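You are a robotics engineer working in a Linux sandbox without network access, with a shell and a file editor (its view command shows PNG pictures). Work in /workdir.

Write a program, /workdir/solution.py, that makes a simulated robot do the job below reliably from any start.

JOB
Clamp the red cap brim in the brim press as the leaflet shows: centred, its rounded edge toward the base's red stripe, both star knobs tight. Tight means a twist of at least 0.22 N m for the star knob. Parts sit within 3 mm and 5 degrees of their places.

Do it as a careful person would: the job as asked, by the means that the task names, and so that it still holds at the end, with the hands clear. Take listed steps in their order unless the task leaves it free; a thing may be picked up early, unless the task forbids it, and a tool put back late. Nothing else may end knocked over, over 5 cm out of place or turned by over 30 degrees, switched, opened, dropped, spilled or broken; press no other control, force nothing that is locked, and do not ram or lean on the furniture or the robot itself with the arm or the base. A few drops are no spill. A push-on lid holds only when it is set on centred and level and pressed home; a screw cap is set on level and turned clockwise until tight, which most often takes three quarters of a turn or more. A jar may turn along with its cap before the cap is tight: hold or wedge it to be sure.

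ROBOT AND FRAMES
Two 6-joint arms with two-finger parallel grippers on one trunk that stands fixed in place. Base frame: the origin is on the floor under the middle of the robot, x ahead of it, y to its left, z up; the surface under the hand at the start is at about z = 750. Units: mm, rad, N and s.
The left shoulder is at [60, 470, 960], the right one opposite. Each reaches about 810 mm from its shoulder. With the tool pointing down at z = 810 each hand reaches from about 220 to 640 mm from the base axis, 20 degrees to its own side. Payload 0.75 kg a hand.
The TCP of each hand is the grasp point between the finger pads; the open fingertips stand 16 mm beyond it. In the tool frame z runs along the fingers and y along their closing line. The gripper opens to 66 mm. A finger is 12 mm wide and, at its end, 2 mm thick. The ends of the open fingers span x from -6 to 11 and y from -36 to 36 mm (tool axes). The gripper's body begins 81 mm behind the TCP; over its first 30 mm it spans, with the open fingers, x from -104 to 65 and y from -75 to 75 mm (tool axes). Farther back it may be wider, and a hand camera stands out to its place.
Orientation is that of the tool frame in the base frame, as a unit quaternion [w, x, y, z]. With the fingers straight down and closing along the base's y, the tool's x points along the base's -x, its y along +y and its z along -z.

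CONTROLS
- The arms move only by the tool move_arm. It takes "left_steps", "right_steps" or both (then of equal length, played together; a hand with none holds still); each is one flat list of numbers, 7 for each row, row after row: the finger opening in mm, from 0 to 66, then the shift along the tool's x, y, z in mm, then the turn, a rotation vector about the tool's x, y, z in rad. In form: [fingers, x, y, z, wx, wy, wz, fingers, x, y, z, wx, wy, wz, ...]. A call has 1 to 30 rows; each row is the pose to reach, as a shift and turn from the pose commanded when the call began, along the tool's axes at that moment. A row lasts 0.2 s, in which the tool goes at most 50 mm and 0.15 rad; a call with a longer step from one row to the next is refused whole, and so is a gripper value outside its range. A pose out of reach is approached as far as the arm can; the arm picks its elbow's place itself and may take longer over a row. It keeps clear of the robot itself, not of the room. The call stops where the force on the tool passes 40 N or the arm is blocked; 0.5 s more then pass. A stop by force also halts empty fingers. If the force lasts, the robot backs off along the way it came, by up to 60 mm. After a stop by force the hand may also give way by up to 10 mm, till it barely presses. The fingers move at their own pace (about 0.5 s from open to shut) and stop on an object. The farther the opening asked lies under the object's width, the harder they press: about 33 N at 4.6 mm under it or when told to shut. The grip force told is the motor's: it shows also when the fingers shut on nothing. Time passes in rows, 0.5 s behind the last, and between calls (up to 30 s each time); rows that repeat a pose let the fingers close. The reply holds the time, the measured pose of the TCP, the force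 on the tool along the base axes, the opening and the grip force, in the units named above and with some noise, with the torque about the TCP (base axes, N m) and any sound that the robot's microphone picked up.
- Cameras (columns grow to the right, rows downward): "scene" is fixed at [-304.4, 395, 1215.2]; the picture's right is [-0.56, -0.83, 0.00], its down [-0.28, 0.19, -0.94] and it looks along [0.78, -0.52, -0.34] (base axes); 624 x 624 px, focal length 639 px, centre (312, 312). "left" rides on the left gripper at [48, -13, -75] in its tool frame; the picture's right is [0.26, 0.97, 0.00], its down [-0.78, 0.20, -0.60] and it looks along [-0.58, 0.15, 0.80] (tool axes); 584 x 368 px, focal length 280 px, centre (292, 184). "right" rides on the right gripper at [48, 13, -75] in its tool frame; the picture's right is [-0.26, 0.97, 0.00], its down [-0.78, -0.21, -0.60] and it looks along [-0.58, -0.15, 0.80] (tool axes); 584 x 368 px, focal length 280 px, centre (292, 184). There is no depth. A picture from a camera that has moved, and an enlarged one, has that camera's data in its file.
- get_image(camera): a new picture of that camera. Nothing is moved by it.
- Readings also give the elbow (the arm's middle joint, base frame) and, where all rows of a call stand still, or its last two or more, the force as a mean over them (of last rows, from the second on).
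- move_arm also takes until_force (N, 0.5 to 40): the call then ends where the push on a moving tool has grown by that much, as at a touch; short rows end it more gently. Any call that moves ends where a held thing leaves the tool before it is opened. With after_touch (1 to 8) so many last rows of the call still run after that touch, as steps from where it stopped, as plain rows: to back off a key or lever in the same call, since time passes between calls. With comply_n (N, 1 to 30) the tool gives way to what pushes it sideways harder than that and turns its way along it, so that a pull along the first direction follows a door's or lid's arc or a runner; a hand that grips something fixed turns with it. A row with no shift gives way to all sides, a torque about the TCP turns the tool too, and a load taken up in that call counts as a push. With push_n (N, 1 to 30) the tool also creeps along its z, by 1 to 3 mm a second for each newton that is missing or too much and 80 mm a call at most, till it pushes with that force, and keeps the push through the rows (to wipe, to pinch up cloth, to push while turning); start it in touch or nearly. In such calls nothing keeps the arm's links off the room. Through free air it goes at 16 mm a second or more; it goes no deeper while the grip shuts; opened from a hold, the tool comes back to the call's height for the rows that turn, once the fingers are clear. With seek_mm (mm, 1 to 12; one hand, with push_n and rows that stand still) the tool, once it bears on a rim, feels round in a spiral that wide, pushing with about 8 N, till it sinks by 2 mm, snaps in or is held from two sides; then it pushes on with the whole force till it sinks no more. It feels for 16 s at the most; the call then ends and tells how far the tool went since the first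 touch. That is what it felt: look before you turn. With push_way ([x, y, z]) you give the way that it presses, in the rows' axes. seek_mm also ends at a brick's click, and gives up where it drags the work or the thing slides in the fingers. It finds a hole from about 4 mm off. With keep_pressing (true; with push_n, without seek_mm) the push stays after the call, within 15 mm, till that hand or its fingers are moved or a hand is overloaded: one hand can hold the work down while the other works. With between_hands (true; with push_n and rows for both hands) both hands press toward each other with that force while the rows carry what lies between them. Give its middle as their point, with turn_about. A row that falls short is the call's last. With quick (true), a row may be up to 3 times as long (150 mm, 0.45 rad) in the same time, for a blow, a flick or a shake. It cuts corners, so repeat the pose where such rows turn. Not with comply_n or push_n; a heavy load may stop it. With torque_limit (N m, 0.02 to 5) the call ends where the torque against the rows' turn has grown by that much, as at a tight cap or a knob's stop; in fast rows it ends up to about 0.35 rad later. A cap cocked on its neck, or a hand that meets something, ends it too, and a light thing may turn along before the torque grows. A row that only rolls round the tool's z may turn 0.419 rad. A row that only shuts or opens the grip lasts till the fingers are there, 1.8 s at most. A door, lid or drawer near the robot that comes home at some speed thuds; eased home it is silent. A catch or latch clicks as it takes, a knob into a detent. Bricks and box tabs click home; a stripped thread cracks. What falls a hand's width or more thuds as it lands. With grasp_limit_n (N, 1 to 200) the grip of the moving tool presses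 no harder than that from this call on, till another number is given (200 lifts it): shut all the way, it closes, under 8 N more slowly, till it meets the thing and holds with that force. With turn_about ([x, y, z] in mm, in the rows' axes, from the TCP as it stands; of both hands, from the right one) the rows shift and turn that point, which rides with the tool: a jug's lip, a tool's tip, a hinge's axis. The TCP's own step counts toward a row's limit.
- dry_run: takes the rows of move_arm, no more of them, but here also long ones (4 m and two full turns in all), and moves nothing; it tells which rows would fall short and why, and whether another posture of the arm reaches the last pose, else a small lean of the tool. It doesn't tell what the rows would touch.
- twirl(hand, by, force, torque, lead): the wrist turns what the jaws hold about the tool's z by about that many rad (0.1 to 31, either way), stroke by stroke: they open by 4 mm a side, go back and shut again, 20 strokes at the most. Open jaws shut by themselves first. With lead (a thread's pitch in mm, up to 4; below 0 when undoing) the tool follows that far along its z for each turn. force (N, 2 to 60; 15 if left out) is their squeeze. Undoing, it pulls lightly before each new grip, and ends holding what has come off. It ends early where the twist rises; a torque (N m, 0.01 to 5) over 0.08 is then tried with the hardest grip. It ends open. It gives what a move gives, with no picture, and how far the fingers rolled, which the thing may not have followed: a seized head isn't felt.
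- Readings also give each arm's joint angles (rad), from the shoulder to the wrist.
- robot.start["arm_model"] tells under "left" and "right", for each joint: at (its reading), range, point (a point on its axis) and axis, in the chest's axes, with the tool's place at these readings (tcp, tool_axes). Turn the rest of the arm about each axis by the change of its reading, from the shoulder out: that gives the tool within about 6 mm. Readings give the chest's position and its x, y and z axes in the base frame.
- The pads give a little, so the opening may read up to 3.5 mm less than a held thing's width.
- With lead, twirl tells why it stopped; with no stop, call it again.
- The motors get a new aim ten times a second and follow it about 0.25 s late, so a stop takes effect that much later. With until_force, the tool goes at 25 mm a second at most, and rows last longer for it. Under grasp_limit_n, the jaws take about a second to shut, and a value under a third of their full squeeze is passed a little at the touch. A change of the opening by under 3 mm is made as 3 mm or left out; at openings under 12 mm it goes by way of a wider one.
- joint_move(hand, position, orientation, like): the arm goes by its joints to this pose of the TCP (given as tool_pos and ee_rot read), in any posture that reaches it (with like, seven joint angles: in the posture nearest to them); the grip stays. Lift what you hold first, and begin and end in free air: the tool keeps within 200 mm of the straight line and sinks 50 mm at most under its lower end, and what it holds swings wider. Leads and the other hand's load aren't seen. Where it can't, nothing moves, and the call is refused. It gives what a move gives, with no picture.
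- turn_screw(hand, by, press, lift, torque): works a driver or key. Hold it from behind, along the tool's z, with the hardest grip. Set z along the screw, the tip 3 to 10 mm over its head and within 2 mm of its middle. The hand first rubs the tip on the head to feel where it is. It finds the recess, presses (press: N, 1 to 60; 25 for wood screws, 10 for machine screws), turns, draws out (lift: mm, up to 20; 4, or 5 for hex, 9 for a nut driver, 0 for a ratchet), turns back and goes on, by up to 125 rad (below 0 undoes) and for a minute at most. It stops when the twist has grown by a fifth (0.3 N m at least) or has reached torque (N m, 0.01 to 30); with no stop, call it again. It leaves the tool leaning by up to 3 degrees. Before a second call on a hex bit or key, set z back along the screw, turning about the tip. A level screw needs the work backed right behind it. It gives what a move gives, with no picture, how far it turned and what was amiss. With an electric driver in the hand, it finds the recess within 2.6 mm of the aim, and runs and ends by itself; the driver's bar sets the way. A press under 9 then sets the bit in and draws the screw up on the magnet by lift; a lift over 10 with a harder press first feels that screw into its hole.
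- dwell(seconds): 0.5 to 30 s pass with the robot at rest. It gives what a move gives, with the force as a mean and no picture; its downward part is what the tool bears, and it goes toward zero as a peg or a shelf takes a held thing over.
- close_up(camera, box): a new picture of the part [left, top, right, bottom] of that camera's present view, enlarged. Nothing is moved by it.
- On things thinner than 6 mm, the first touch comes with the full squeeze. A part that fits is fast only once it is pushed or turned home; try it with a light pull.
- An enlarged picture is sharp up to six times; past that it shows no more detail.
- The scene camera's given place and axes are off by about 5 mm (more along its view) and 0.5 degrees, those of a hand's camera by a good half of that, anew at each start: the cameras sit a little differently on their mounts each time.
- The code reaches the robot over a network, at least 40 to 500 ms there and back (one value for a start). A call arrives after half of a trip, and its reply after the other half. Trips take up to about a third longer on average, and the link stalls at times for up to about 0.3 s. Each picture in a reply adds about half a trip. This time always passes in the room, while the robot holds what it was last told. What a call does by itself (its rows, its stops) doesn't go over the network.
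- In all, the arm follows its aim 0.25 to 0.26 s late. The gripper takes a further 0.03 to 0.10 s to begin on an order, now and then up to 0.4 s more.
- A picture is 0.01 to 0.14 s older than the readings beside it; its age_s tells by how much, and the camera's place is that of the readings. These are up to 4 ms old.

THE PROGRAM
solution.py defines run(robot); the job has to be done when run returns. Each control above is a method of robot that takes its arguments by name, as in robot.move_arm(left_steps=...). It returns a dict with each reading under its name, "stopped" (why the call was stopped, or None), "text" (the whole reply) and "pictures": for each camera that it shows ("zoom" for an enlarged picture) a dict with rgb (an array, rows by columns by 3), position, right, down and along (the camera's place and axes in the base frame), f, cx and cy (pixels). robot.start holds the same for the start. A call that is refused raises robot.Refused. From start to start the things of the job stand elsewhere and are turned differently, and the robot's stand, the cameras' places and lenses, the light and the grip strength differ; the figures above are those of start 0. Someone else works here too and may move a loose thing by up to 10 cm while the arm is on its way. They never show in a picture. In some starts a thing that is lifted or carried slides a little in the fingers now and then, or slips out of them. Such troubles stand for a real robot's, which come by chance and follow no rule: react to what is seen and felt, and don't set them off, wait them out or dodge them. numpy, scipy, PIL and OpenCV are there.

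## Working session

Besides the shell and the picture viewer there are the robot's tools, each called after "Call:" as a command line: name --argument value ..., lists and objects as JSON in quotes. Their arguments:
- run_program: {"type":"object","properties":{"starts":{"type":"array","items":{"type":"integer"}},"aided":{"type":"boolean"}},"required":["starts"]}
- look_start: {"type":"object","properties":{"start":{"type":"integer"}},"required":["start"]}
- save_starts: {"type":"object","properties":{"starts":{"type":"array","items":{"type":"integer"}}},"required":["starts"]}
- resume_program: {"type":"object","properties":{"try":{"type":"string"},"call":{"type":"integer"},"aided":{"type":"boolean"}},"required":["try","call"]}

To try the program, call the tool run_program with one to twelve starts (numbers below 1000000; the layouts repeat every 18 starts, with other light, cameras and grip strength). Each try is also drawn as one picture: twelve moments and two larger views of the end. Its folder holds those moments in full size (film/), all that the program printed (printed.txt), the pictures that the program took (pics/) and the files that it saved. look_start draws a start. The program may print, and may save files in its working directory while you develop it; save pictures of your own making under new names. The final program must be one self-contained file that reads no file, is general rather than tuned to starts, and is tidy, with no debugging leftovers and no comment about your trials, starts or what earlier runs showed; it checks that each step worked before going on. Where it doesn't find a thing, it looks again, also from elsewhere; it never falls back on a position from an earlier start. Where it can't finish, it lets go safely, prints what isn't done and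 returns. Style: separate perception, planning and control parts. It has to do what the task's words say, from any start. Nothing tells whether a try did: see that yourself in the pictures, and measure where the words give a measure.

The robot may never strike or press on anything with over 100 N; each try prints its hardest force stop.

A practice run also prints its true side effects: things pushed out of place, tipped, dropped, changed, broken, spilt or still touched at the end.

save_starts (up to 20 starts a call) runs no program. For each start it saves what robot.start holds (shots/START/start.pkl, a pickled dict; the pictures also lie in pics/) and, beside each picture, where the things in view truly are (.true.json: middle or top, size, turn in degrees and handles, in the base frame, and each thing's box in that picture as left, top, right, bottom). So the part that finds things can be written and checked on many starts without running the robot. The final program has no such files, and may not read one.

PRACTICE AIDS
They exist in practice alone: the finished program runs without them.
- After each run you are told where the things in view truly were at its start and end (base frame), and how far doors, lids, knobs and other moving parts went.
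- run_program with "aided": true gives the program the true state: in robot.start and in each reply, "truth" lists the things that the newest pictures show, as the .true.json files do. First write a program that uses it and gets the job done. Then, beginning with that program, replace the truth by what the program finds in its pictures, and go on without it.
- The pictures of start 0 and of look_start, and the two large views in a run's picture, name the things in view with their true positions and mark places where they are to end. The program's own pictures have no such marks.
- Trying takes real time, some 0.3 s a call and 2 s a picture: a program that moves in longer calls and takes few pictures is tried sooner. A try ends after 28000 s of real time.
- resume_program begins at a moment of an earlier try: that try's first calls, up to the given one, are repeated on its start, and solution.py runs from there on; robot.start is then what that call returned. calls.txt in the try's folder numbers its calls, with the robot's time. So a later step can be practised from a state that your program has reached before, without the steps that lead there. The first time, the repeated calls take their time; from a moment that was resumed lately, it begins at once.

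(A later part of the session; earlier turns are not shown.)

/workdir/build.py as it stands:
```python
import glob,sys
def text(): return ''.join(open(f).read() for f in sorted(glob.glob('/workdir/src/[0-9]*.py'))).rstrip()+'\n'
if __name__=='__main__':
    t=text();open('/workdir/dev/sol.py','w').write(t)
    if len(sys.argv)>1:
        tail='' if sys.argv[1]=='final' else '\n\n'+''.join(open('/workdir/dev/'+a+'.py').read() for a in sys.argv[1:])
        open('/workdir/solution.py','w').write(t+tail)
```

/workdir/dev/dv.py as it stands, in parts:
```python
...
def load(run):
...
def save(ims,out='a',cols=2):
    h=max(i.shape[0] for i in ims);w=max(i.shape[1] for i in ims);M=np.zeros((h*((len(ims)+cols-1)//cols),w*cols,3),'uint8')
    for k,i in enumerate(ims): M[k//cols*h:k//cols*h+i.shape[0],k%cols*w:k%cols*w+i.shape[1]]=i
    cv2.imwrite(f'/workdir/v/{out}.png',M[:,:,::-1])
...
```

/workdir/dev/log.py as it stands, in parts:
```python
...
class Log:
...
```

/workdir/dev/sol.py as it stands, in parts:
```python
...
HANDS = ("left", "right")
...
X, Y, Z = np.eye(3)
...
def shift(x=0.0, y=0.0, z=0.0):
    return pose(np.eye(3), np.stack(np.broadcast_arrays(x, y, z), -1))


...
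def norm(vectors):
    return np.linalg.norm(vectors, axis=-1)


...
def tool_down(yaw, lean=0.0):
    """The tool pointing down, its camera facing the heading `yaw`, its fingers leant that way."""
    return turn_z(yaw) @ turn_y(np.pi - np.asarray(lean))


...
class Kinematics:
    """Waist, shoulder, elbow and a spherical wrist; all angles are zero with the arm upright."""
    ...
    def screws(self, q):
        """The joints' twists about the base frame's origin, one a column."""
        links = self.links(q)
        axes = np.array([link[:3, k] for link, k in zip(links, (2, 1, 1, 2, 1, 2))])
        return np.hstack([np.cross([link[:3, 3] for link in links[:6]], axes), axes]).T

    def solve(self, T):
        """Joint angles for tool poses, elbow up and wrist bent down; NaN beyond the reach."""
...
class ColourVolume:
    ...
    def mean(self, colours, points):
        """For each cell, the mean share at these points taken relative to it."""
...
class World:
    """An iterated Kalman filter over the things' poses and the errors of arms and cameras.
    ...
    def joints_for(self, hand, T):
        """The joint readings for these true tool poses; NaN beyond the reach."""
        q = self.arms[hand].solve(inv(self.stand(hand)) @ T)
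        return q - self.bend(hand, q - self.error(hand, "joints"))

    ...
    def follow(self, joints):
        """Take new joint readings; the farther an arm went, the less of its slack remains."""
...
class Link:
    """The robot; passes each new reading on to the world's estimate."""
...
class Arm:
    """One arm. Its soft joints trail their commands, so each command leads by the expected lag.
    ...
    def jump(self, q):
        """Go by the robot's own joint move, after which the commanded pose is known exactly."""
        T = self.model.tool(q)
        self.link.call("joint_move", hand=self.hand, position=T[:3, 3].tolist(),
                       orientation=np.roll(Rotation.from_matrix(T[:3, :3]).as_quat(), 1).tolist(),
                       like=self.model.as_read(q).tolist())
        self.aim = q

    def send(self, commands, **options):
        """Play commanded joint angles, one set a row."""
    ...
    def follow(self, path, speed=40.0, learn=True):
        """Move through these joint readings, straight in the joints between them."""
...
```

Call:
run_program --starts '[0,1]'

```text
start 0: the program ran to its end; ended at 220 s after 123 calls; force stops 0; side effects: none; picture: runs/011_start0/film.png
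truly, at the start (base frame, mm): press base middle [319.0, 32.0, 796.0], turned 8.0 degrees; lower mould middle [274.0, 193.0, 783.0], turned -143.0 degrees; cap brim middle [418.0, 207.0, 788.0], turned -90.0 degrees; upper mould middle [365.0, -345.0, 780.0], turned 0.0 degrees; stop sleeve middle [449.0, -298.0, 785.0], turned -87.0 degrees; washer middle [345.0, -225.0, 769.0], turned -90.0 degrees; stop sleeve middle [472.0, -241.0, 785.0], turned 0.0 degrees; washer middle [345.0, -280.0, 769.0], turned -90.0 degrees; star knob middle [404.0, -281.0, 771.0], turned -77.0 degrees; star knob middle [252.0, -187.0, 763.0], turned 0.0 degrees; brim board middle [358.0, 207.0, 777.0], turned -90.0 degrees; clamp board middle [365.0, -285.0, 761.0], turned -90.0 degrees; brim press leaflet middle [694.0, -10.0, 883.0], turned -78.0 degrees; cap brush middle [459.0, -478.0, 766.0], turned -62.0 degrees
truly, at the end (base frame, mm): press base middle [319.0, 32.0, 796.0], turned 8.0 degrees; lower mould middle [274.0, 193.0, 783.0], turned -143.0 degrees; cap brim middle [418.0, 207.0, 788.0], turned -90.0 degrees; upper mould middle [365.0, -345.0, 780.0], turned 0.0 degrees; stop sleeve middle [449.0, -298.0, 785.0], turned -87.0 degrees; washer middle [345.0, -225.0, 769.0], turned -90.0 degrees; stop sleeve middle [472.0, -241.0, 785.0], turned 0.0 degrees; washer middle [345.0, -280.0, 769.0], turned -90.0 degrees; star knob middle [404.0, -281.0, 771.0], turned -77.0 degrees; star knob middle [252.0, -187.0, 763.0], turned 0.0 degrees; brim board middle [358.0, 207.0, 777.0], turned -90.0 degrees; box lid middle [513.0, 458.0, 850.0], turned -88.0 degrees; baseball cap middle [544.0, 454.0, 824.0], its own corners [[415.0, 534.0, 788.0], [415.0, 391.0, 777.0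], [623.0, 380.0, 810.0], [620.0, 516.0, 832.0]], 71% lying open; clamp board middle [365.0, -285.0, 761.0], turned -90.0 degrees; baseball cap middle [522.0, 464.0, 799.0], its own corners [[373.0, 530.0, 765.0], [383.0, 380.0, 763.0], [593.0, 388.0, 765.0], [650.0, 557.0, 812.0]], 68% lying open; baseball cap middle [519.0, 464.0, 796.0], its own corners [[383.0, 536.0, 756.0], [389.0, 382.0, 756.0], [597.0, 403.0, 764.0], [598.0, 539.0, 766.0]], 70% lying open

start 1: the program ran to its end; ended at 199 s after 123 calls; force stops 0; side effects: none; picture: runs/011_start1/film.png
truly, at the start (base frame, mm): press base middle [411.0, -74.0, 796.0], turned -178.0 degrees; lower mould middle [391.0, 305.0, 780.0], turned 178.0 degrees; cap brim middle [505.0, 201.0, 788.0], turned -92.0 degrees; upper mould middle [465.0, -345.0, 780.0], turned 0.0 degrees; stop sleeve middle [621.0, -250.0, 777.0], turned 126.0 degrees; washer middle [445.0, -225.0, 769.0], turned -90.0 degrees; stop sleeve middle [640.0, -197.0, 760.0], turned 79.0 degrees; washer middle [445.0, -280.0, 769.0], turned -90.0 degrees; star knob middle [561.0, -186.0, 763.0], turned -73.0 degrees; star knob middle [365.0, -280.0, 771.0], turned -90.0 degrees; brim board middle [445.0, 204.0, 777.0], turned -92.0 degrees; clamp board middle [465.0, -285.0, 761.0], turned -90.0 degrees
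truly, at the end (base frame, mm): press base middle [411.0, -74.0, 796.0], turned -178.0 degrees; lower mould middle [391.0, 305.0, 780.0], turned 178.0 degrees; cap brim middle [505.0, 201.0, 788.0], turned -92.0 degrees; upper mould middle [465.0, -345.0, 780.0], turned 0.0 degrees; stop sleeve middle [621.0, -250.0, 777.0], turned 126.0 degrees; washer middle [445.0, -225.0, 769.0], turned -90.0 degrees; stop sleeve middle [640.0, -197.0, 760.0], turned 79.0 degrees; washer middle [445.0, -280.0, 769.0], turned -90.0 degrees; star knob middle [561.0, -186.0, 763.0], turned -73.0 degrees; star knob middle [365.0, -280.0, 771.0], turned -90.0 degrees; brim board middle [445.0, 204.0, 777.0], turned -92.0 degrees; box lid middle [613.0, 458.0, 850.0], turned -88.0 degrees; clamp board middle [465.0, -285.0, 761.0], turned -90.0 degrees; baseball cap middle [644.0, 454.0, 824.0], its own corners [[515.0, 534.0, 788.0], [515.0, 391.0, 777.0], [723.0, 380.0, 810.0], [720.0, 516.0, 832.0]], 71% lying open; baseball cap middle [622.0, 464.0, 799.0], its own corners [[473.0, 530.0, 765.0], [483.0, 380.0, 763.0], [693.0, 388.0, 765.0], [750.0, 557.0, 812.0]], 68% lying open; baseball cap middle [619.0, 464.0, 796.0], its own corners [[483.0, 536.0, 756.0], [489.0, 382.0, 756.0], [697.0, 403.0, 764.0], [698.0, 538.0, 766.0]], 70% lying open
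```

```bash
cd /workdir/dev && cat > f1.py <<'EOF'
from dv import *
import collections
np.set_printoptions(precision=1,suppress=True,linewidth=220)
E=collections.defaultdict(list)
for run in sys.argv[1:]:
    D=pickle.load(open(f'../runs/{run}/D.pkl','rb'));K=Kinematics(load(run)[0][2],'right')
    for i,(tag,T,aim,q,tool,clk) in enumerate(D):
        e=tool[:3,3]-T[:3,3];E[tag].append(np.r_[norm(e[:2]),e[2],1000*(q-K.solve(T))])
        if i<45 and run==sys.argv[1]: print('%-7s'%tag,'e',e,'want',1000*(K.solve(T)-D[i-1][3]),'miss',1000*(q-K.solve(T)),'lag',1000*(aim-q))
for t,v in E.items(): v=np.array(v);print('%-7s'%t,'rms',np.sqrt((v**2).mean(0)),'max',np.abs(v).max(0))
EOF
python f1.py 011_start0 011_start1
```

```text
go      e [ 0.6  0.2 -4. ] want [ -704.8   -64.2   193.9   500.7  -164.7 -1754.8] miss [-0.8  7.   2.   2.1 -3.4 -1.2] lag [  6.8 -11.4 -15.3   5.1  -2.6  -4.8]
down50  e [0.3 1.  2.6] want [   0.8   13.    98.3    6.3 -101.9  -57.6] miss [ 2.5 -4.  -2.6 -3.2 -1.8  3.6] lag [ 4.2 -7.4 -1.4  8.2 -0.8 -8.3]
down30  e [ 1.5 -0.2  0.1] want [ -2.5  20.3  42.6   9.3 -47.3 -31.8] miss [-1.5  4.  -7.5 -0.6  2.7  1.8] lag [ -4.5 -11.4   6.1   8.8  -3.5 -10.2]
down22  e [-1.2  0.6 -1.7] want [  1.5   3.5  21.8   3.4 -21.8 -13. ] miss [ 2.5 -2.8 10.3  0.1 -9.8  1. ] lag [  1.7  -8.7  -4.2   8.7   6.3 -11.2]
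down18  e [-1.5  0.1  0.7] want [-2.5  6.8 -3.5  1.4  0.4 -6.6] miss [  0.9  -1.   -0.2   0.4   6.9 -11.4] lag [-5.5 -7.6 -4.   8.4 -0.6  0.3]
side0   e [ 0.2  0.5 -0.7] want [-5.2 -5.1 10.9  0.1 -8.9  5.3] miss [-0.5  3.  -1.6  3.9  0.2  1.7] lag [ -4.9 -33.6  -2.4   4.4  -0.8   4.3]
side1   e [-1.4 -2.6 -2.7] want [ 0.5 -3.   1.6 -3.9 -0.2 -1.7] miss [-0.8 -0.4  7.1 -9.1  1.6  1.7] lag [  2.5 -33.1  -9.5   4.2  -2.4  -1.4]
side0   e [-1.1 -2.4 -0.6] want [  7.3  13.3 -29.8   8.    3.8   9. ] miss [-3.3 -0.1  1.9 -2.   8.7  2. ] lag [  5.8  -7.6 -16.8  10.4  -2.6   2.3]
side1   e [ 0.1 -0.8  0. ] want [ 3.3  0.1 -1.9  2.  -8.7 -2. ] miss [-2.8  2.5 -3.2  3.1  6.4 -2. ] lag [  8.6 -10.1 -13.7   7.2  -7.2   0.6]
side0   e [ 3.1  0.2 -1.5] want [ -0.6 -22.7  38.7  -1.1 -18.1  -8.8] miss [-1.4  6.9 -7.5 -0.9 -5.9  7.8] lag [ -3.5 -40.    5.1   5.2  -1.4  -7.2]
side1   e [-1.4 -0.3 -0.6] want [ 1.4 -6.9  7.5  0.9  5.9 -7.8] miss [ 1.  -5.1 10.4 -0.7 -5.9 -5.2] lag [  7.5 -34.7  -5.4   5.9   3.3  -2. ]
side0   e [-1.7  0.5 -0.8] want [  3.2  15.4 -28.5  -0.2  10.6  12.9] miss [ 3.  -2.1  5.9 -2.1 -1.9 -1.9] lag [  4.6  -5.4 -22.7   8.    5.2   4.2]
side1   e [-1.   1.2 -0.7] want [-3.   2.1 -5.9  2.1  1.9  1.9] miss [ 3.5  1.9 -1.4 -1.9  1.8  0.1] lag [ -7.   -7.4 -21.3   9.1   3.4   4.2]
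in      e [1.2 0.  0.8] want [ -3.5   4.4  11.2   4.2 -15.8  -8.4] miss [-1.6  3.2 -7.7  1.6  4.9  1.4] lag [ -5.4 -10.6   2.3   7.5  -6.2  -3.4]
up      e [ 1.7 -2.4  2.5] want [  -1.5  -54.2 -169.   -23.1  195.4  109.2] miss [-7.4 -1.9 -3.3  5.2  3.4 -3.2] lag [  2.  -32.9 -18.5  -0.   -0.1   7.4]
go      e [-0.2  0.8  0.9] want [ 573.8  147.1 -331.9 -506.1  212.4  572.5] miss [ 0.  -0.8 -1.7  3.  -1.2 -5.5] lag [  4.5 -10.2 -16.6  -4.2   1.1  12.9]
down50  e [-0.1  0.4 -2. ] want [  -0.   -11.4  157.2   -3.  -142.1    5.5] miss [-0.1  4.1 -0.5  2.  -1.   1.5] lag [  4.6 -38.9   2.7  -6.1  -5.2  11.4]
down30  e [ 1.  -0.6 -1. ] want [  0.1   0.6  58.9  -2.  -62.   -1.5] miss [ 0.4  3.6 -3.  -6.9  2.8  1.5] lag [  4.1 -13.8   5.7   0.7  -8.   -4.9]
down22  e [-1.5  0.2 -1.6] want [ -0.4  -0.1  23.7   6.9 -26.8  -1.5] miss [ 0.6 -0.7  6.7  5.2 -4.4 -1.5] lag [  1.5 -13.   -1.    1.2  -3.6  -3.4]
down18  e [ 0.6 -0.1 -0.2] want [-0.6  2.8  3.1 -5.2 -7.4  1.5] miss [ 0.   2.  -2.9 -3.   1.6  7.5] lag [  1.4 -15.1   2.    3.8  -5.2   3.9]
side0   e [-0.  -0.3  2.3] want [-0.4  4.8 -9.3  3.   3.8 -7.9] miss [ 0.7 -2.6 -3.2 -2.9  5.7  7.9] lag [  0.7 -12.5 -13.4   4.1  -4.5 -11.3]
side1   e [0.3 2.6 2.4] want [-0.7  2.6  3.2  2.9 -5.7 -7.9] miss [ 1.1 -2.4 -3.5  3.2 -6.8 -3.1] lag [  0.3 -10.1  -9.9   0.9   1.5  -8.2]
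side0   e [-0.9 -0.7 -0.5] want [ 0.1 -8.5 23.1 -3.2 -1.9  4.3] miss [-0.2  0.3  1.2  2.2  3.8 -0.3] lag [  0.5 -39.1   0.8   1.6  -2.2   4.2]
side1   e [-0.9 -0.7 -0.4] want [ 0.2 -0.3 -1.2 -2.2 -3.8  0.3] miss [-0.3  0.1  1.3  2.2  3.9 -0.3] lag [  0.8 -39.1  -0.5  -0.6  -6.1   4.5]
side0   e [-0.7  0.6 -0.6] want [-1.3  2.5 -5.8 -2.2 -1.9 -1.3] miss [ 1.   2.7 -2.9  2.   2.1 -2.7] lag [ -0.6 -12.8 -10.5  -2.7  -8.3  -5.5]
side1   e [1.5 1.2 2.6] want [-1.  -2.7  2.9 -2.  -2.1  2.7] miss [ 0.8 -3.3 -2.7 -5.  -5.2 -4.7] lag [ -1.5 -35.8  -7.8   2.3  -3.    8.9]
side0   e [-0.5 -0.4 -0.8] want [  0.4 -13.4  32.6   5.   -8.    6. ] miss [ 0.2 -1.7  5.7  0.3 -3.1  1. ] lag [ -1.7 -33.9  -4.9   0.6   0.1   7.9]
side1   e [-0.2 -0.6 -0.5] want [-0.2  1.7 -5.7 -0.3  3.1 -1. ] miss [ 0.4 -2.3  5.7 -1.7 -3.2 -2. ] lag [ -2.1 -31.6 -16.2   2.3  -1.3  -3.5]
in      e [-0.  -0.2  1.8] want [ -0.4   6.    8.    1.7 -14.1   2. ] miss [-0.2 -5.6  4.   0.1 -2.6  0. ] lag [-1.9 -7.1 -8.9  0.5  2.7  7.9]
up      e [ 0.6  0.9 -2.7] want [  -0.3   22.3 -294.6   -0.1  276.6   -0.5] miss [-0.   2.1  5.4 -0.  -9.6  3.5] lag [ -1.8  -9.2 -21.6   0.5   8.3   4.4]
go      e [ 0.7  1.7 -0.2] want [-390.5 -279.4  465.2    0.  -183.7  420.2] miss [  2.    8.8 -13.5   0.2   8.8   0.8] lag [ -3.5 -38.7   4.6   0.3  -6.    7. ]
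down50  e [-0.3  0.9 -0.2] want [  -2.    10.2  117.6   -0.2 -131.8   -0.8] miss [ 0.5 -2.   4.1  3.4 -6.5 -3.2] lag [-4.  -6.3  0.6 -1.1  0.5 -0.4]
down30  e [-0.5 -0.4 -1.6] want [ -0.5  17.6  38.9  -3.4 -52.    3.2] miss [-0.1  3.5 -0.1  0.1  2.8 -3.2] lag [-3.8 -9.8  0.8 -1.2 -2.3 10.2]
down22  e [ 0.2 -0.2 -1.2] want [  0.1   3.8  15.7  -0.1 -25.7   3.2] miss [ 0.1  2.4  0.1 -1.8 -1.   5.8] lag [  4.  -12.2   0.7   0.6  -1.3   4.4]
down18  e [-0.3 -0.7 -0.3] want [ -0.1   1.4   7.4   1.8 -10.3  -5.8] miss [-1.7 -1.2  2.9  2.3 -0.5  1.8] lag [ -2.1 -11.   -2.2  -1.8  -0.8  -2.2]
side0   e [-0.8  0.2  1.9] want [-0.7  2.4 -5.  -2.3  1.4 -4.3] miss [ 0.4  0.2 -6.8  2.2 12.5  4.3] lag [ -2.5 -11.2 -14.4  -1.6  -4.2  -6.5]
side1   e [-0.6  0.4 -0.4] want [ -0.4  -0.2   6.8  -2.2 -12.5  -4.3] miss [ 0.5  0.8  0.2  2.2  1.1 -2.7] lag [ -3.  -12.   -2.4  -3.8  -1.9  -3.8]
side0   e [0.2 0.8 3. ] want [-2.5 -5.8  8.1 -2.2 -4.4  0.7] miss [ 2.3 -7.6  2.2 -2.9 -4.6 -0.7] lag [ -4.9 -31.1  -4.6  -0.9   2.6  -3.1]
side1   e [-0.9 -1.  -0.5] want [-2.3  7.6 -2.2  2.9  4.6  0.7] miss [ 0.2 -2.4  5.6 -2.3 -1.2 -3.7] lag [ -5.1  -8.8 -10.2   0.6  -3.    0.6]
side0   e [-0.8 -0.5 -0.5] want [  4.3   7.6 -14.2   2.3   4.6   8.2] miss [ 0.6 -3.2  7.  -1.6 -4.5 -5.2] lag [  3.4  -5.7 -21.4   2.1   1.4   9.5]
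side1   e [ 0.3  0.1 -0.5] want [-0.6  3.2 -7.   1.6  4.5  5.2] miss [ 0.4 -0.4  2.3 -1.6 -4.6  1.8] lag [ -5.5  -5.2 -23.7   3.8   6.    7.7]
side0   e [0.6 0.7 1.1] want [-1.4  2.5 -5.7  1.6  5.9 -2.8] miss [ 1.2  3.  -8.8 -1.7  7.4  2.8] lag [ -6.7  -8.3 -14.9   5.5  -1.4  -6.6]
side1   e [-0.5 -0.7  0.7] want [-1.2 -3.   8.8  1.7 -7.4 -2.8] miss [-1.5 -2.6  1.7  2.   2.2 -0.2] lag [ -5.2 -28.8  -6.3   3.5   0.5  -6.4]
in      e [ 1.1 -0.4  1.6] want [  1.5   8.6   9.2  -2.  -19.1   0.2] miss [-1.2 -1.  -3.8 -1.9  2.1 -4.2] lag [ 4.6 -7.2 -2.4  1.  -1.6 -2.3]
up      e [-0.7  0.2 -2.9] want [   2.2  -54.2 -171.5    1.9  228.4    5.2] miss [-1.   3.5  4.2  4.8 -1.8 -5.2] lag [  5.6 -32.  -19.5  -1.2   0.4  12.9]
go      rms [1.5 2.2 2.  4.7 9.  4.4 7.4 5.1] max [ 2.8  4.   4.1  8.8 26.2 12.3 21.3 16.6]
down50  rms [1.4 3.1 2.1 5.6 8.9 4.7 5.6 5. ] max [ 2.3  9.8  5.  14.5 21.8 10.6 12.1 12.2]
down30  rms [1.1 2.3 1.  3.1 8.4 4.2 6.6 4.2] max [ 1.8  7.6  3.   5.2 22.3 12.5 17.6  9.3]
down22  rms [0.8 1.8 1.6 2.3 6.  3.6 5.9 4.4] max [ 1.5  3.7  3.9  5.4 10.6  7.1 11.2 10.3]
down18  rms [1.1 1.1 1.5 2.7 3.1 3.  3.8 4.7] max [ 2.   3.5  3.   6.5  7.6  7.6  8.3 11.4]
side0   rms [1.4 1.7 1.8 3.3 6.2 3.3 6.5 4.5] max [ 4.1  5.1  3.8  9.4 20.8 10.2 16.  14.4]
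side1   rms [1.3 1.3 1.5 3.1 5.3 3.6 5.1 4.3] max [ 3.1  3.4  3.9  9.1 16.5  9.8 14.5 10.6]
in      rms [1.3 2.  1.8 3.5 4.9 2.6 4.4 3. ] max [ 2.8  4.   4.8  6.2 10.6  6.2 10.1  7.2]
up      rms [1.5 2.2 2.3 2.9 7.2 4.1 8.9 4.6] max [ 3.   5.   7.4  5.1 17.4  9.7 15.7 12. ]
```

```bash
cd /workdir && cat > dev/x_ramp.py <<'EOF'
def run(robot):
    robot=Log(robot);D=[]
    try:
        W=World(robot.start);L=Link(robot,W);A={h:Arm(L,h) for h in HANDS}
        for h,s in zip(HANDS,(1,-1)): A[h].jump(W.joints_for(h,shift(300,s*440,1110)@tool_down(0)))
        h='right';a=A[h]
        T=shift(400,-50,950)@tool_down(1.)
        a.follow(W.joints_for(h,T)[None],learn=False)
        def step(d,n=1):
            a.send(np.repeat((a.aim+d)[None],n,0));D.append((a.aim.copy(),a.q.copy(),L.reply['clock']))
        u=np.array([1,2,1.3,1.3,1.3,1.3])*1e-3
        for s,n in((1,25),(-1,35),(1,35)):
            for i in range(n): step(s*u)
        for s,n in((-1,14),(1,14),(-1,14)):
            for i in range(n): step(s*u*3)
        for i in range(3): step(0,5)
    finally:
        robot.save();_pickle.dump(D,open('D.pkl','wb'))
EOF
python build.py log x_ramp; cat > dev/f2.py <<'EOF'
from dv import *
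import matplotlib
EOF
python -c "import matplotlib; print(matplotlib.__version__)"
```

```text
Traceback (most recent call last):
  File "<string>", line 1, in <module>
    import matplotlib; print(matplotlib.__version__)
    ^^^^^^^^^^^^^^^^^
ModuleNotFoundError: No module named 'matplotlib'
```

Call:
run_program --starts '[2,3]'

```text
start 2: the program ran to its end; ended at 127 s after 143 calls; force stops 0; side effects: none; picture: runs/012_start2/film.png
truly, at the start (base frame, mm): press base middle [397.0, 67.0, 796.0], turned -19.0 degrees; lower mould middle [280.0, 342.0, 783.0], turned 96.0 degrees; cap brim middle [477.0, 322.0, 788.0], turned -79.0 degrees; upper mould middle [429.0, -222.0, 780.0], turned 3.0 degrees; stop sleeve middle [501.0, -128.0, 785.0], turned -119.0 degrees; washer middle [402.0, -103.0, 769.0], turned -87.0 degrees; stop sleeve middle [550.0, -163.0, 785.0], turned -174.0 degrees; washer middle [405.0, -158.0, 769.0], turned -87.0 degrees; star knob middle [347.0, -99.0, 771.0], turned 31.0 degrees; star knob middle [325.0, -162.0, 771.0], turned -87.0 degrees; clamp board middle [425.0, -162.0, 761.0], turned -87.0 degrees; brim board middle [418.0, 310.0, 777.0], turned -79.0 degrees; cap brush middle [509.0, -378.0, 766.0], turned -62.0 degrees; brim press leaflet middle [719.0, 98.0, 883.0], turned -87.0 degrees
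truly, at the end (base frame, mm): press base middle [397.0, 67.0, 796.0], turned -19.0 degrees; lower mould middle [280.0, 342.0, 783.0], turned 96.0 degrees; cap brim middle [477.0, 322.0, 788.0], turned -79.0 degrees; upper mould middle [429.0, -222.0, 780.0], turned 3.0 degrees; stop sleeve middle [501.0, -128.0, 785.0], turned -119.0 degrees; washer middle [402.0, -103.0, 769.0], turned -87.0 degrees; stop sleeve middle [550.0, -163.0, 785.0], turned -174.0 degrees; washer middle [405.0, -158.0, 769.0], turned -87.0 degrees; star knob middle [347.0, -99.0, 771.0], turned 31.0 degrees; star knob middle [325.0, -162.0, 771.0], turned -87.0 degrees; clamp board middle [425.0, -162.0, 761.0], turned -87.0 degrees; brim press leaflet middle [719.0, 98.0, 883.0], turned -87.0 degrees; box lid middle [563.0, 558.0, 850.0], turned -88.0 degrees; brim board middle [418.0, 310.0, 777.0], turned -79.0 degrees; baseball cap middle [594.0, 554.0, 824.0], its own corners [[465.0, 634.0, 788.0], [465.0, 491.0, 777.0], [673.0, 480.0, 810.0], [670.0, 616.0, 832.0]], 71% lying open; cap brush middle [509.0, -378.0, 766.0], turned -62.0 degrees
truly, parts that move: lint roller roll turns from 0 (shut) to 360 (open) degrees: 0 at the start, 0 to 0 on the way, 0 at the end

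start 3: the program ran to its end; ended at 125 s after 143 calls; force stops 0; side effects: none; picture: runs/012_start3/film.png
truly, at the start (base frame, mm): press base middle [473.0, 55.0, 796.0], turned 180.0 degrees; lower mould middle [364.0, 341.0, 783.0], turned -132.0 degrees; cap brim middle [529.0, 365.0, 788.0], turned -85.0 degrees; upper mould middle [426.0, -175.0, 780.0], turned 4.0 degrees; stop sleeve middle [518.0, -91.0, 785.0], turned -66.0 degrees; washer middle [397.0, -57.0, 769.0], turned -86.0 degrees; stop sleeve middle [448.0, -83.0, 785.0], turned -64.0 degrees; washer middle [401.0, -112.0, 769.0], turned -86.0 degrees; star knob middle [585.0, -58.0, 765.0], turned 6.0 degrees; star knob middle [315.0, -47.0, 771.0], turned -87.0 degrees; clamp board middle [422.0, -116.0, 761.0], turned -86.0 degrees; brim board middle [470.0, 360.0, 777.0], turned -85.0 degrees; cap brush middle [559.0, -328.0, 766.0], turned -62.0 degrees; brim press leaflet middle [783.0, 126.0, 883.0], turned -85.0 degrees
truly, at the end (base frame, mm): press base middle [473.0, 55.0, 796.0], turned 180.0 degrees; lower mould middle [364.0, 341.0, 783.0], turned -132.0 degrees; cap brim middle [529.0, 365.0, 788.0], turned -85.0 degrees; upper mould middle [426.0, -175.0, 780.0], turned 4.0 degrees; stop sleeve middle [518.0, -91.0, 785.0], turned -66.0 degrees; washer middle [397.0, -57.0, 769.0], turned -86.0 degrees; stop sleeve middle [448.0, -83.0, 785.0], turned -64.0 degrees; washer middle [401.0, -112.0, 769.0], turned -86.0 degrees; star knob middle [585.0, -58.0, 765.0], turned 6.0 degrees; star knob middle [315.0, -47.0, 771.0], turned -87.0 degrees; clamp board middle [422.0, -116.0, 761.0], turned -86.0 degrees; cap brush middle [559.0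, -328.0, 766.0], turned -62.0 degrees; brim board middle [470.0, 360.0, 777.0], turned -85.0 degrees; brim press leaflet middle [783.0, 126.0, 883.0], turned -85.0 degrees; box lid middle [613.0, 608.0, 850.0], turned -88.0 degrees
truly, parts that move: lint roller roll turns from 0 (shut) to 360 (open) degrees: 0 at the start, 0 to 0 on the way, 0 at the end
```

```bash
cd /workdir/dev && cat > f2.py <<'EOF'
from dv import *
ims=[]
for j in range(6):
  for run in sys.argv[1:]:
    D=pickle.load(open(f'../runs/{run}/D.pkl','rb'));a=np.array([d[0][j] for d in D])*1000;q=np.array([d[1][j] for d in D])*1000
    im=np.full((220,720,3),255,'uint8');lo,hi=min(a.min(),q.min())-2,max(a.max(),q.max())+2;Y=lambda v:int(219-(v-lo)/(hi-lo)*219)
    for g in np.arange(np.ceil(lo/10)*10,hi,10): cv2.line(im,(0,Y(g)),(719,Y(g)),(225,225,225))
    for i in range(len(a)): cv2.circle(im,(5+i*5,Y(a[i])),1,(0,0,255),-1);cv2.circle(im,(5+i*5,Y(q[i])),2,(255,0,0),-1)
    cv2.putText(im,'j%d'%j,(3,15),0,.5,(0,0,0));cv2.line(im,(0,219),(719,219),(0,0,0));ims.append(im)
save(ims)
EOF
python f2.py 012_start2 012_start3
```

```text
(no output)
```

View /workdir/v/a.png

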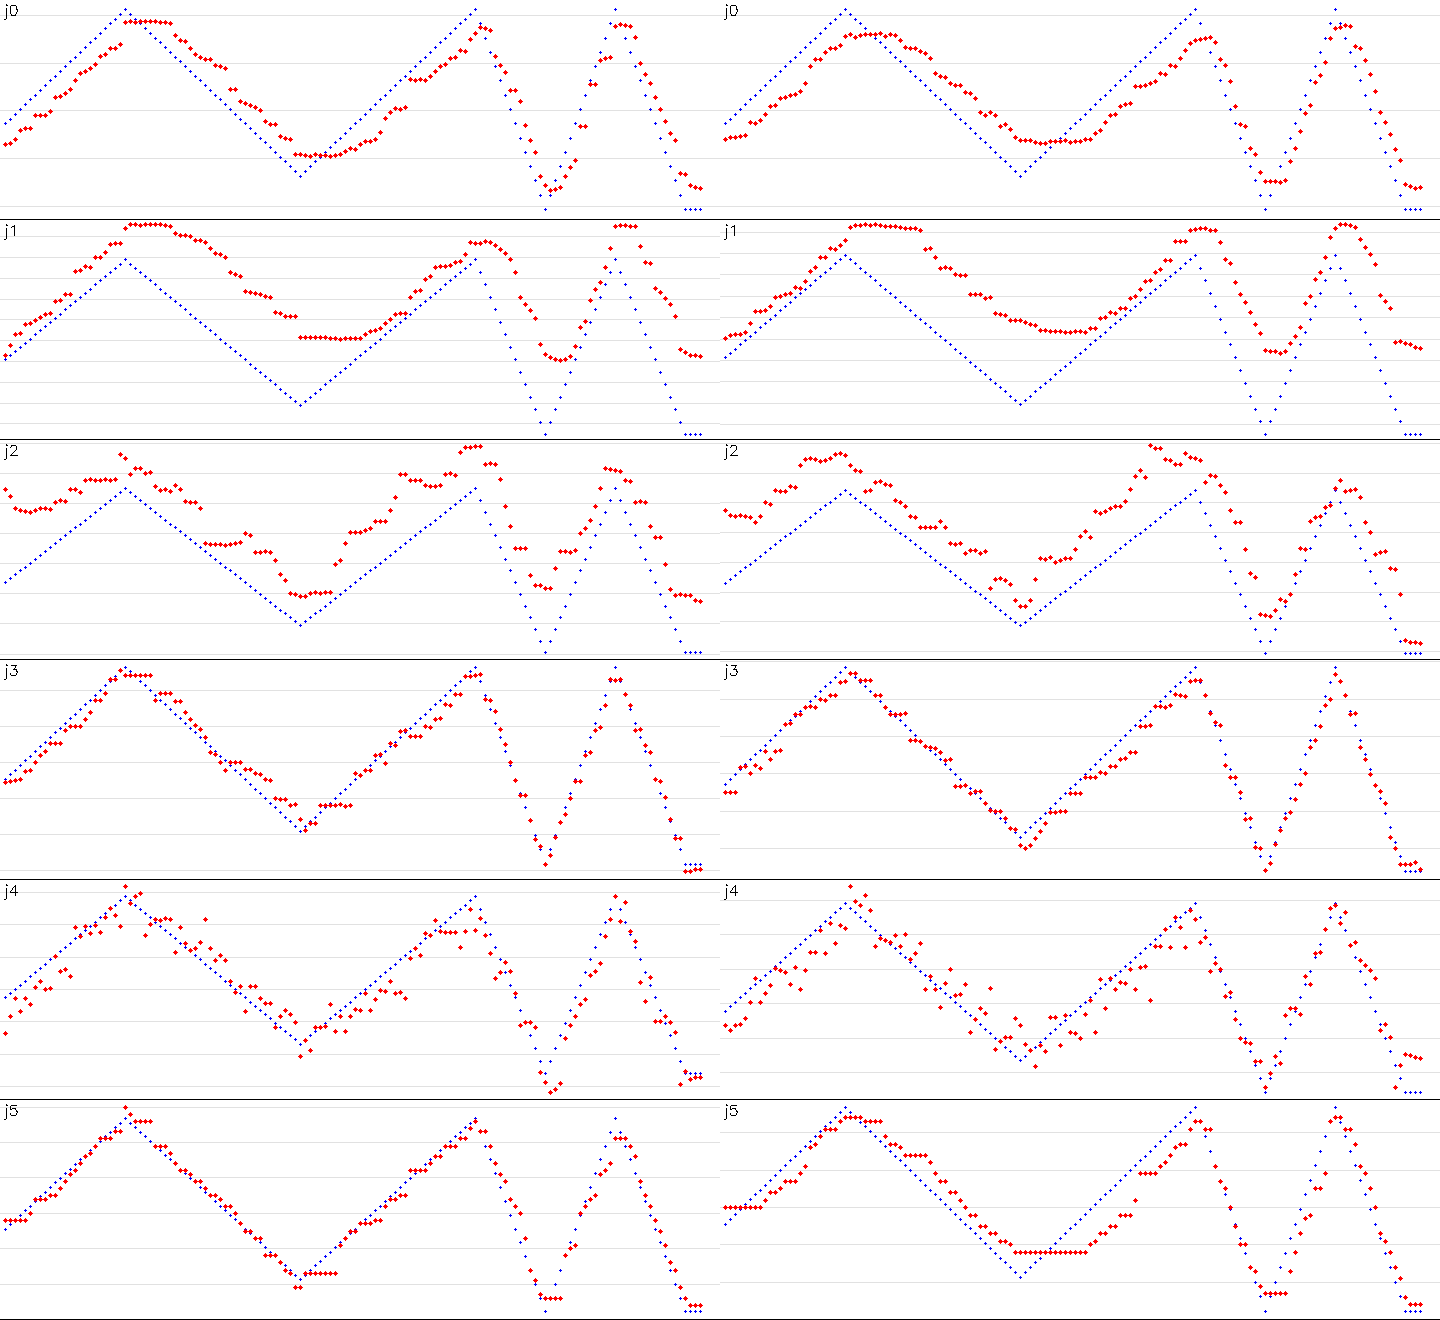

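```bash
cd /workdir/dev && cat > f3.py <<'EOF'
from dv import *
np.set_printoptions(precision=1,suppress=True,linewidth=220)
run='012_start3';log=load(run);K=Kinematics(log[0][2],'right')
D=pickle.load(open(f'../runs/{run}/D.pkl','rb'));L=log[-len(D):]
for i in list(range(30,62))+list(range(134,140)):
    a,q,c=D[i];r=L[i][2]
    print(i,'lag',1000*(a-q),'dq',1000*(q-D[i-1][1]),'dp',K.tool(q)[:3,3]-K.tool(D[i-1][1])[:3,3],'row',np.array(L[i][1]['right_steps'][1:4]),'F',np.array(r['right_ft_force']),'%.2f'%(c-D[i-1][2]))
print(L[40][2]['text']);print(D[40][1])
EOF
python f3.py
```

```text
30 lag [ -0.8 -26.2 -10.5  -0.3   4.6  -4. ] dq [  0.    0.2   2.6  -4.  -10.5   0. ] dp [ 1.5  0.7 -1.1] row [-0.4 -0.8 -1.5] F [4.9 7.  0.7] 0.80
31 lag [ -1.9 -27.7 -12.1  -1.7   0.8  -5.3] dq [ 0.1 -0.5  0.3  0.   2.4  0. ] dp [-0.4 -0.4  0.2] row [-0.4 -0.8 -1.5] F [ 0.2  1.8 -1.7] 0.80
32 lag [ -2.3 -29.6 -12.5   0.3   0.4  -2.6] dq [-0.6 -0.1 -0.9 -3.2 -0.8 -4. ] dp [ 1.  -0.3  0.3] row [-0.4 -0.8 -1.5] F [ 2.3  2.3 -0.6] 0.80
33 lag [ -3.8 -31.5 -13.3   0.8  -0.5  -1.9] dq [ 0.5 -0.1 -0.5 -1.8 -0.4 -2. ] dp [0.2 0.1 0.2] row [-0.4 -0.8 -1.5] F [ 1.   1.9 -1.9] 1.10
34 lag [ -4.5 -33.2  -9.6  -0.4  -3.9  -3.2] dq [-0.3 -0.2 -5.  -0.1  2.1  0. ] dp [0.6 0.4 1.6] row [-0.4 -0.8 -1.5] F [-2.3 -2.9 -3. ] 0.80
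35 lag [ -4.6 -35.  -10.4  -1.7  -1.9  -3.5] dq [-0.9 -0.2 -0.5  0.  -3.4 -1. ] dp [0.9 0.3 0.2] row [-0.4 -0.8 -1.5] F [ 2.5  3.7 -1.5] 0.80
36 lag [ -4.1 -36.7 -10.1  -3.2  -6.7  -2.8] dq [-1.5 -0.3 -1.6  0.2  3.6 -2. ] dp [ 0.4 -0.7  0.7] row [-0.4 -0.8 -1.5] F [-2.2 -2.  -3.3] 0.80
37 lag [ -4.9 -38.7  -8.2   2.5  -0.9  -4.1] dq [-0.1 -0.1 -3.2 -7.  -7.2  0. ] dp [2.5 0.8 0.8] row [-0.4 -0.8 -1.5] F [ 4.9  8.3 -1.1] 0.80
38 lag [ -5.8 -40.5  -9.2   1.3  -3.9  -5.4] dq [-0.1 -0.1 -0.3 -0.   1.7  0. ] dp [-0.1 -0.2  0.2] row [-0.4 -0.8 -1.5] F [ 1.5  2.5 -2.4] 0.80
39 lag [ -6.3 -41.7  -6.9   0.2  -8.   -6.7] dq [-0.6 -0.8 -3.6 -0.2  2.8  0. ] dp [ 0.4 -0.   1.5] row [-0.4 -0.8 -1.5] F [-1.4 -2.1 -3.5] 0.90
40 lag [ -6.7 -34.9  -8.3   0.4   4.2  -8. ] dq [ -0.6  -8.8   0.1  -1.5 -13.5   0. ] dp [2.3 2.  4.5] row [-0.4 -0.8 -1.5] F [ 9.3 12.9  0.8] 0.80
41 lag [ -6.8 -37.1  -9.6  -0.6  -1.   -7.3] dq [-0.9  0.2  0.1 -0.3  3.9 -2. ] dp [-0.1 -1.  -0.1] row [-0.4 -0.8 -1.5] F [ 1.4  3.2 -3.2] 0.80
42 lag [ -4.6 -35.2 -11.1  -1.8   1.5  -5.6] dq [-3.2 -3.9  0.2 -0.1 -3.8 -3. ] dp [ 1.9 -0.4  2. ] row [-0.4 -0.8 -1.5] F [ 7.6 10.6  0.5] 0.80
43 lag [ -5.  -31.9 -14.1  -1.9   5.3  -4.9] dq [-0.6 -5.3  1.7 -1.2 -5.1 -2. ] dp [1.  0.3 2.3] row [-0.5 -0.8 -1.5] F [ 7.5  9.3 -0.2] 0.90
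44 lag [ -5.8 -34.1 -13.5  -1.2  -3.   -6.2] dq [-0.2  0.2 -1.9 -2.1  7.   0. ] dp [-0.2 -1.1  0.5] row [-0.5 -0.8 -1.5] F [ 0.6 -0.4 -2.4] 0.80
45 lag [ -5.4 -35.7  -9.5  -2.7  -8.1  -4.5] dq [-1.4 -0.3 -5.3  0.2  3.8 -3. ] dp [ 0.8 -0.2  1.8] row [-0.5 -0.8 -1.5] F [-2.4 -2.7 -3.6] 0.90
46 lag [ -6.1 -34.9 -10.5   3.1  -2.   -5.8] dq [-0.2 -2.8 -0.3 -7.1 -7.5  0. ] dp [2.2 0.3 1.5] row [-0.5 -0.8 -1.5] F [ 6.2  8.1 -0.1] 0.80
47 lag [ -7.1 -36.5 -12.    1.8  -3.7  -5.1] dq [-0.1 -0.4  0.2 -0.   0.5 -2. ] dp [-0.  -0.1  0.2] row [-0.5 -0.8 -1.5] F [ 2.   3.9 -2.9] 0.80
48 lag [ -6.5 -38.4 -10.1   0.4  -7.9  -4.4] dq [-1.6 -0.1 -3.2  0.2  2.9 -2. ] dp [ 0.7 -0.4  1. ] row [-0.5 -0.8 -1.5] F [-2.  -1.3 -3. ] 0.80
49 lag [ -7.5 -31.6 -12.4   1.1   4.9  -3.7] dq [ -0.   -8.8   1.   -2.  -14.1  -2. ] dp [2.1 2.  4.4] row [-0.5 -0.9 -1.5] F [ 7.4 10.3  0.8] 0.80
50 lag [ -7.3 -33.5 -13.6  -0.5  -0.4  -5. ] dq [-1.1 -0.1 -0.1  0.3  4.   0. ] dp [-0.1 -0.9  0.1] row [-0.5 -0.9 -1.5] F [ 1.4  3.3 -1.4] 0.80
51 lag [ -5.3 -35.6 -14.1  -1.8  -4.8  -3.3] dq [-3.   0.1 -0.8 -0.   3.1 -3. ] dp [ 1.  -1.4  0.2] row [-0.5 -0.9 -1.5] F [ 0.1  0.  -2.7] 0.90
52 lag [ -5.8 -35.9 -16.    0.1  -4.6  -4.6] dq [-0.5 -1.7  0.6 -3.2 -1.5  0. ] dp [ 0.8 -0.4  0.7] row [-0.5 -0.9 -1.5] F [ 1.9  3.5 -3.3] 0.80
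53 lag [ -7.4 -38.2  -4.6   0.6 -13.   -3.9] dq [  0.6   0.3 -12.7  -1.8   7.1  -2. ] dp [0.8 0.9 3.6] row [-0.5 -0.9 -1.5] F [-1.9 -2.9 -4.3] 0.80
54 lag [ -7.8 -32.8  -9.1  -0.5   3.3  -5.2] dq [ -0.6  -7.4   3.1  -0.2 -17.7   0. ] dp [2.2 2.1 3.1] row [-0.5 -0.9 -1.5] F [ 9.4 12.9  1.6] 0.80
55 lag [ -6.5 -34.4 -10.6  -1.7  -0.5  -4.5] dq [-2.3 -0.4  0.2 -0.1  2.5 -2. ] dp [ 0.6 -1.2  0.2] row [-0.5 -0.9 -1.5] F [ 2.9  4.2 -1.9] 0.80
56 lag [ -7.8 -35.6 -11.5  -1.1  -2.7  -5.8] dq [ 0.3 -0.8 -0.4 -1.9  1.   0. ] dp [ 0.1 -0.2  0.5] row [-0.5 -0.9 -1.5] F [5.2 7.  0.1] 0.80
57 lag [ -7.7 -35.3 -11.2   0.2  -4.1  -6.1] dq [-1.  -2.3 -1.6 -2.7  0.1 -1. ] dp [ 1.1 -0.4  1.7] row [-0.5 -0.9 -1.5] F [-2.5 -0.9 -4.1] 0.90
58 lag [ -7.1 -37.6  -7.3  -0.8 -11.   -5.4] dq [-1.7  0.3 -5.3 -0.2  5.5 -2. ] dp [ 0.7 -0.6  1.4] row [-0.5 -0.9 -1.5] F [-3.5 -1.3 -4.5] 0.80
59 lag [ -7.5 -39.4  -6.4   2.1 -10.2  -6.7] dq [-0.6 -0.2 -2.2 -4.2 -2.1  0. ] dp [ 1.5 -0.1  0.8] row [-0.5 -0.9 -1.5] F [-0.9 -0.4 -3.4] 0.80
60 lag [ -6.6 -36.5  -5.3   4.4  -3.5  -5.4] dq [ 0.1 -0.8  0.3 -1.  -5.4  0. ] dp [0.8 0.7 0.4] row [0.5 0.9 1.5] F [4.9 7.5 0. ] 0.80
61 lag [ -5.6 -33.8  -5.9   4.6  -0.4  -4.1] dq [ 0.  -0.7  1.8  1.  -1.8  0. ] dp [-0.2  0.1 -0.2] row [0.5 0.9 1.5] F [ 9.7 12.3  1.3] 0.80
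134 lag [ -6.7 -31.4 -20.3   1.7   6.4  -4. ] dq [ -3.1 -15.5  -0.2  -3.  -14.5  -4. ] dp [3.7 1.  8.5] row [-1.4 -2.6 -4.5] F [7.4 8.2 0.2] 0.90
135 lag [ -7.3 -37.5 -15.8   2.   -4.   -4.9] dq [-2.4  0.1 -8.5 -4.2  6.5 -3. ] dp [ 1.9 -1.1  2.5] row [-1.4 -2.7 -4.5] F [-0.5 -0.6 -3.7] 0.80
136 lag [ -5.2 -42.8  -4.3  -1.9 -10.9  -3.8] dq [ -5.   -0.6 -15.3  -0.    3.1  -5. ] dp [3.6 0.1 5.1] row [-1.4 -2.7 -4.5] F [ 1.5  2.4 -2.8] 0.80
137 lag [ -4.8 -42.2  -3.7  -1.8 -10.6  -1.8] dq [-0.4 -0.6 -0.7 -0.2 -0.3 -2. ] dp [ 0.3 -0.   0.6] row [0. 0. 0.] F [ 2.3  4.7 -2.9] 1.60
138 lag [ -4.3 -40.9  -3.5  -2.3 -10.   -1.8] dq [-0.5 -1.3 -0.2  0.6 -0.6  0. ] dp [0.2 0.  0.8] row [0. 0. 0.] F [ 2.   4.4 -1.4] 1.60
139 lag [ -4.7 -40.4  -3.1  -0.4  -9.9  -1.8] dq [ 0.4 -0.6 -0.4 -1.9 -0.1  0. ] dp [ 0.2 -0.   0.5] row [0. 0. 0.] F [ 2.2  4.5 -2.5] 1.60
clock: 40.9
left_tool_pos: [300.1, 439.9, 1104.9]
left_ee_rot: [-0.009, 0.001, 1.0, 0.003]
left_ft_force: [0.9, -0.9, -0.5]
left_wrist_torque: [-0.04, 0.0, 0.03]
left_opening: 65.9
left_finger_force: 0.0
left_joint angles: [0.127, -0.363, 0.0, 1.789, -0.002, 1.735, 0.124]
left_elbow: [8.9, 476.1, 1262.1]
right_tool_pos: [386.3, -42.8, 922.2]
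right_ee_rot: [-0.029, -0.482, 0.876, -0.003]
right_ft_force: [9.3, 12.9, 0.8]
right_wrist_torque: [-0.02, 0.13, -0.1]
right_opening: 65.9
right_finger_force: 0.0
right_joint angles: [0.911, 0.756, 0.0, 0.867, 0.017, 1.574, -0.096]
right_elbow: [213.0, -272.9, 1137.0]
right joints allow a turn about the tool's z of: [3.142, -2.967]
chest position: [-0.1, -0.0, 960.2]
chest axes: [[1.0, 0.0, 0.0], [0.0, 1.0, 0.0], [0.0, 0.0, 1.0]]
[ 0.9  1.   0.7  0.   1.6 -0.1]
```

```bash
cd /workdir/dev && cat > f4.py <<'EOF'
from dv import *
np.set_printoptions(precision=2,suppress=True,linewidth=220)
for run in('012_start2','012_start3'):
    log=load(run);K=Kinematics(log[0][2],'right')
    D=pickle.load(open(f'../runs/{run}/D.pkl','rb'));L=log[-len(D):];A=[];B=[]
    for (a,q,c),e in zip(D,L):
        r=e[2];F=np.array(r['right_ft_force']);M=np.array(r['right_wrist_torque'])*1000;p=K.tool(q)[:3,3]
        B.append(K.screws(q).T@np.r_[F,M+np.cross(p,F)]/1000);A.append(np.r_[a-q,1])
    A,B=np.array(A),np.array(B);X_=np.linalg.lstsq(A,B,rcond=None)[0];print(X_.T,(A@X_-B).std(0),B.std(0),sep='\n')
EOF
python f4.py
```

```text
[[ -22.16   -9.32    3.32    7.81   -0.13    3.21   -0.15]
 [  50.46  -17.26 -132.02   -8.96 -199.37  -44.06   -1.53]
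 [  95.28   76.2  -189.3     3.51 -375.82  -59.93   -0.13]
 [ -20.01   -2.7    -0.67   -1.72   -1.49   -0.83   -0.06]
 [  68.08   87.27 -118.02   11.   -268.36  -37.98    0.73]
 [  -1.56   -1.98   -1.85   -4.04    0.11   -4.55   -0.07]]
[0.29 0.46 0.82 0.11 0.59 0.04]
[0.36 1.07 1.61 0.18 1.33 0.07]
[[  10.26  -17.31    1.71    0.16    2.3     0.63   -0.37]
 [  80.11  -29.59 -129.08    4.19 -201.97  -31.64   -1.87]
 [ 208.24   38.61 -190.79   -4.95 -369.    -72.71   -1.27]
 [  -3.2    -7.16    1.3    -6.37    3.83   -3.13   -0.14]
 [ 167.37   54.27 -120.2    -2.75 -258.14  -55.29   -0.28]
 [  -7.08   -0.58   -1.03   -4.28    0.6    -4.22   -0.01]]
[0.27 0.48 0.81 0.11 0.57 0.03]
[0.32 1.12 1.63 0.17 1.29 0.08]
```

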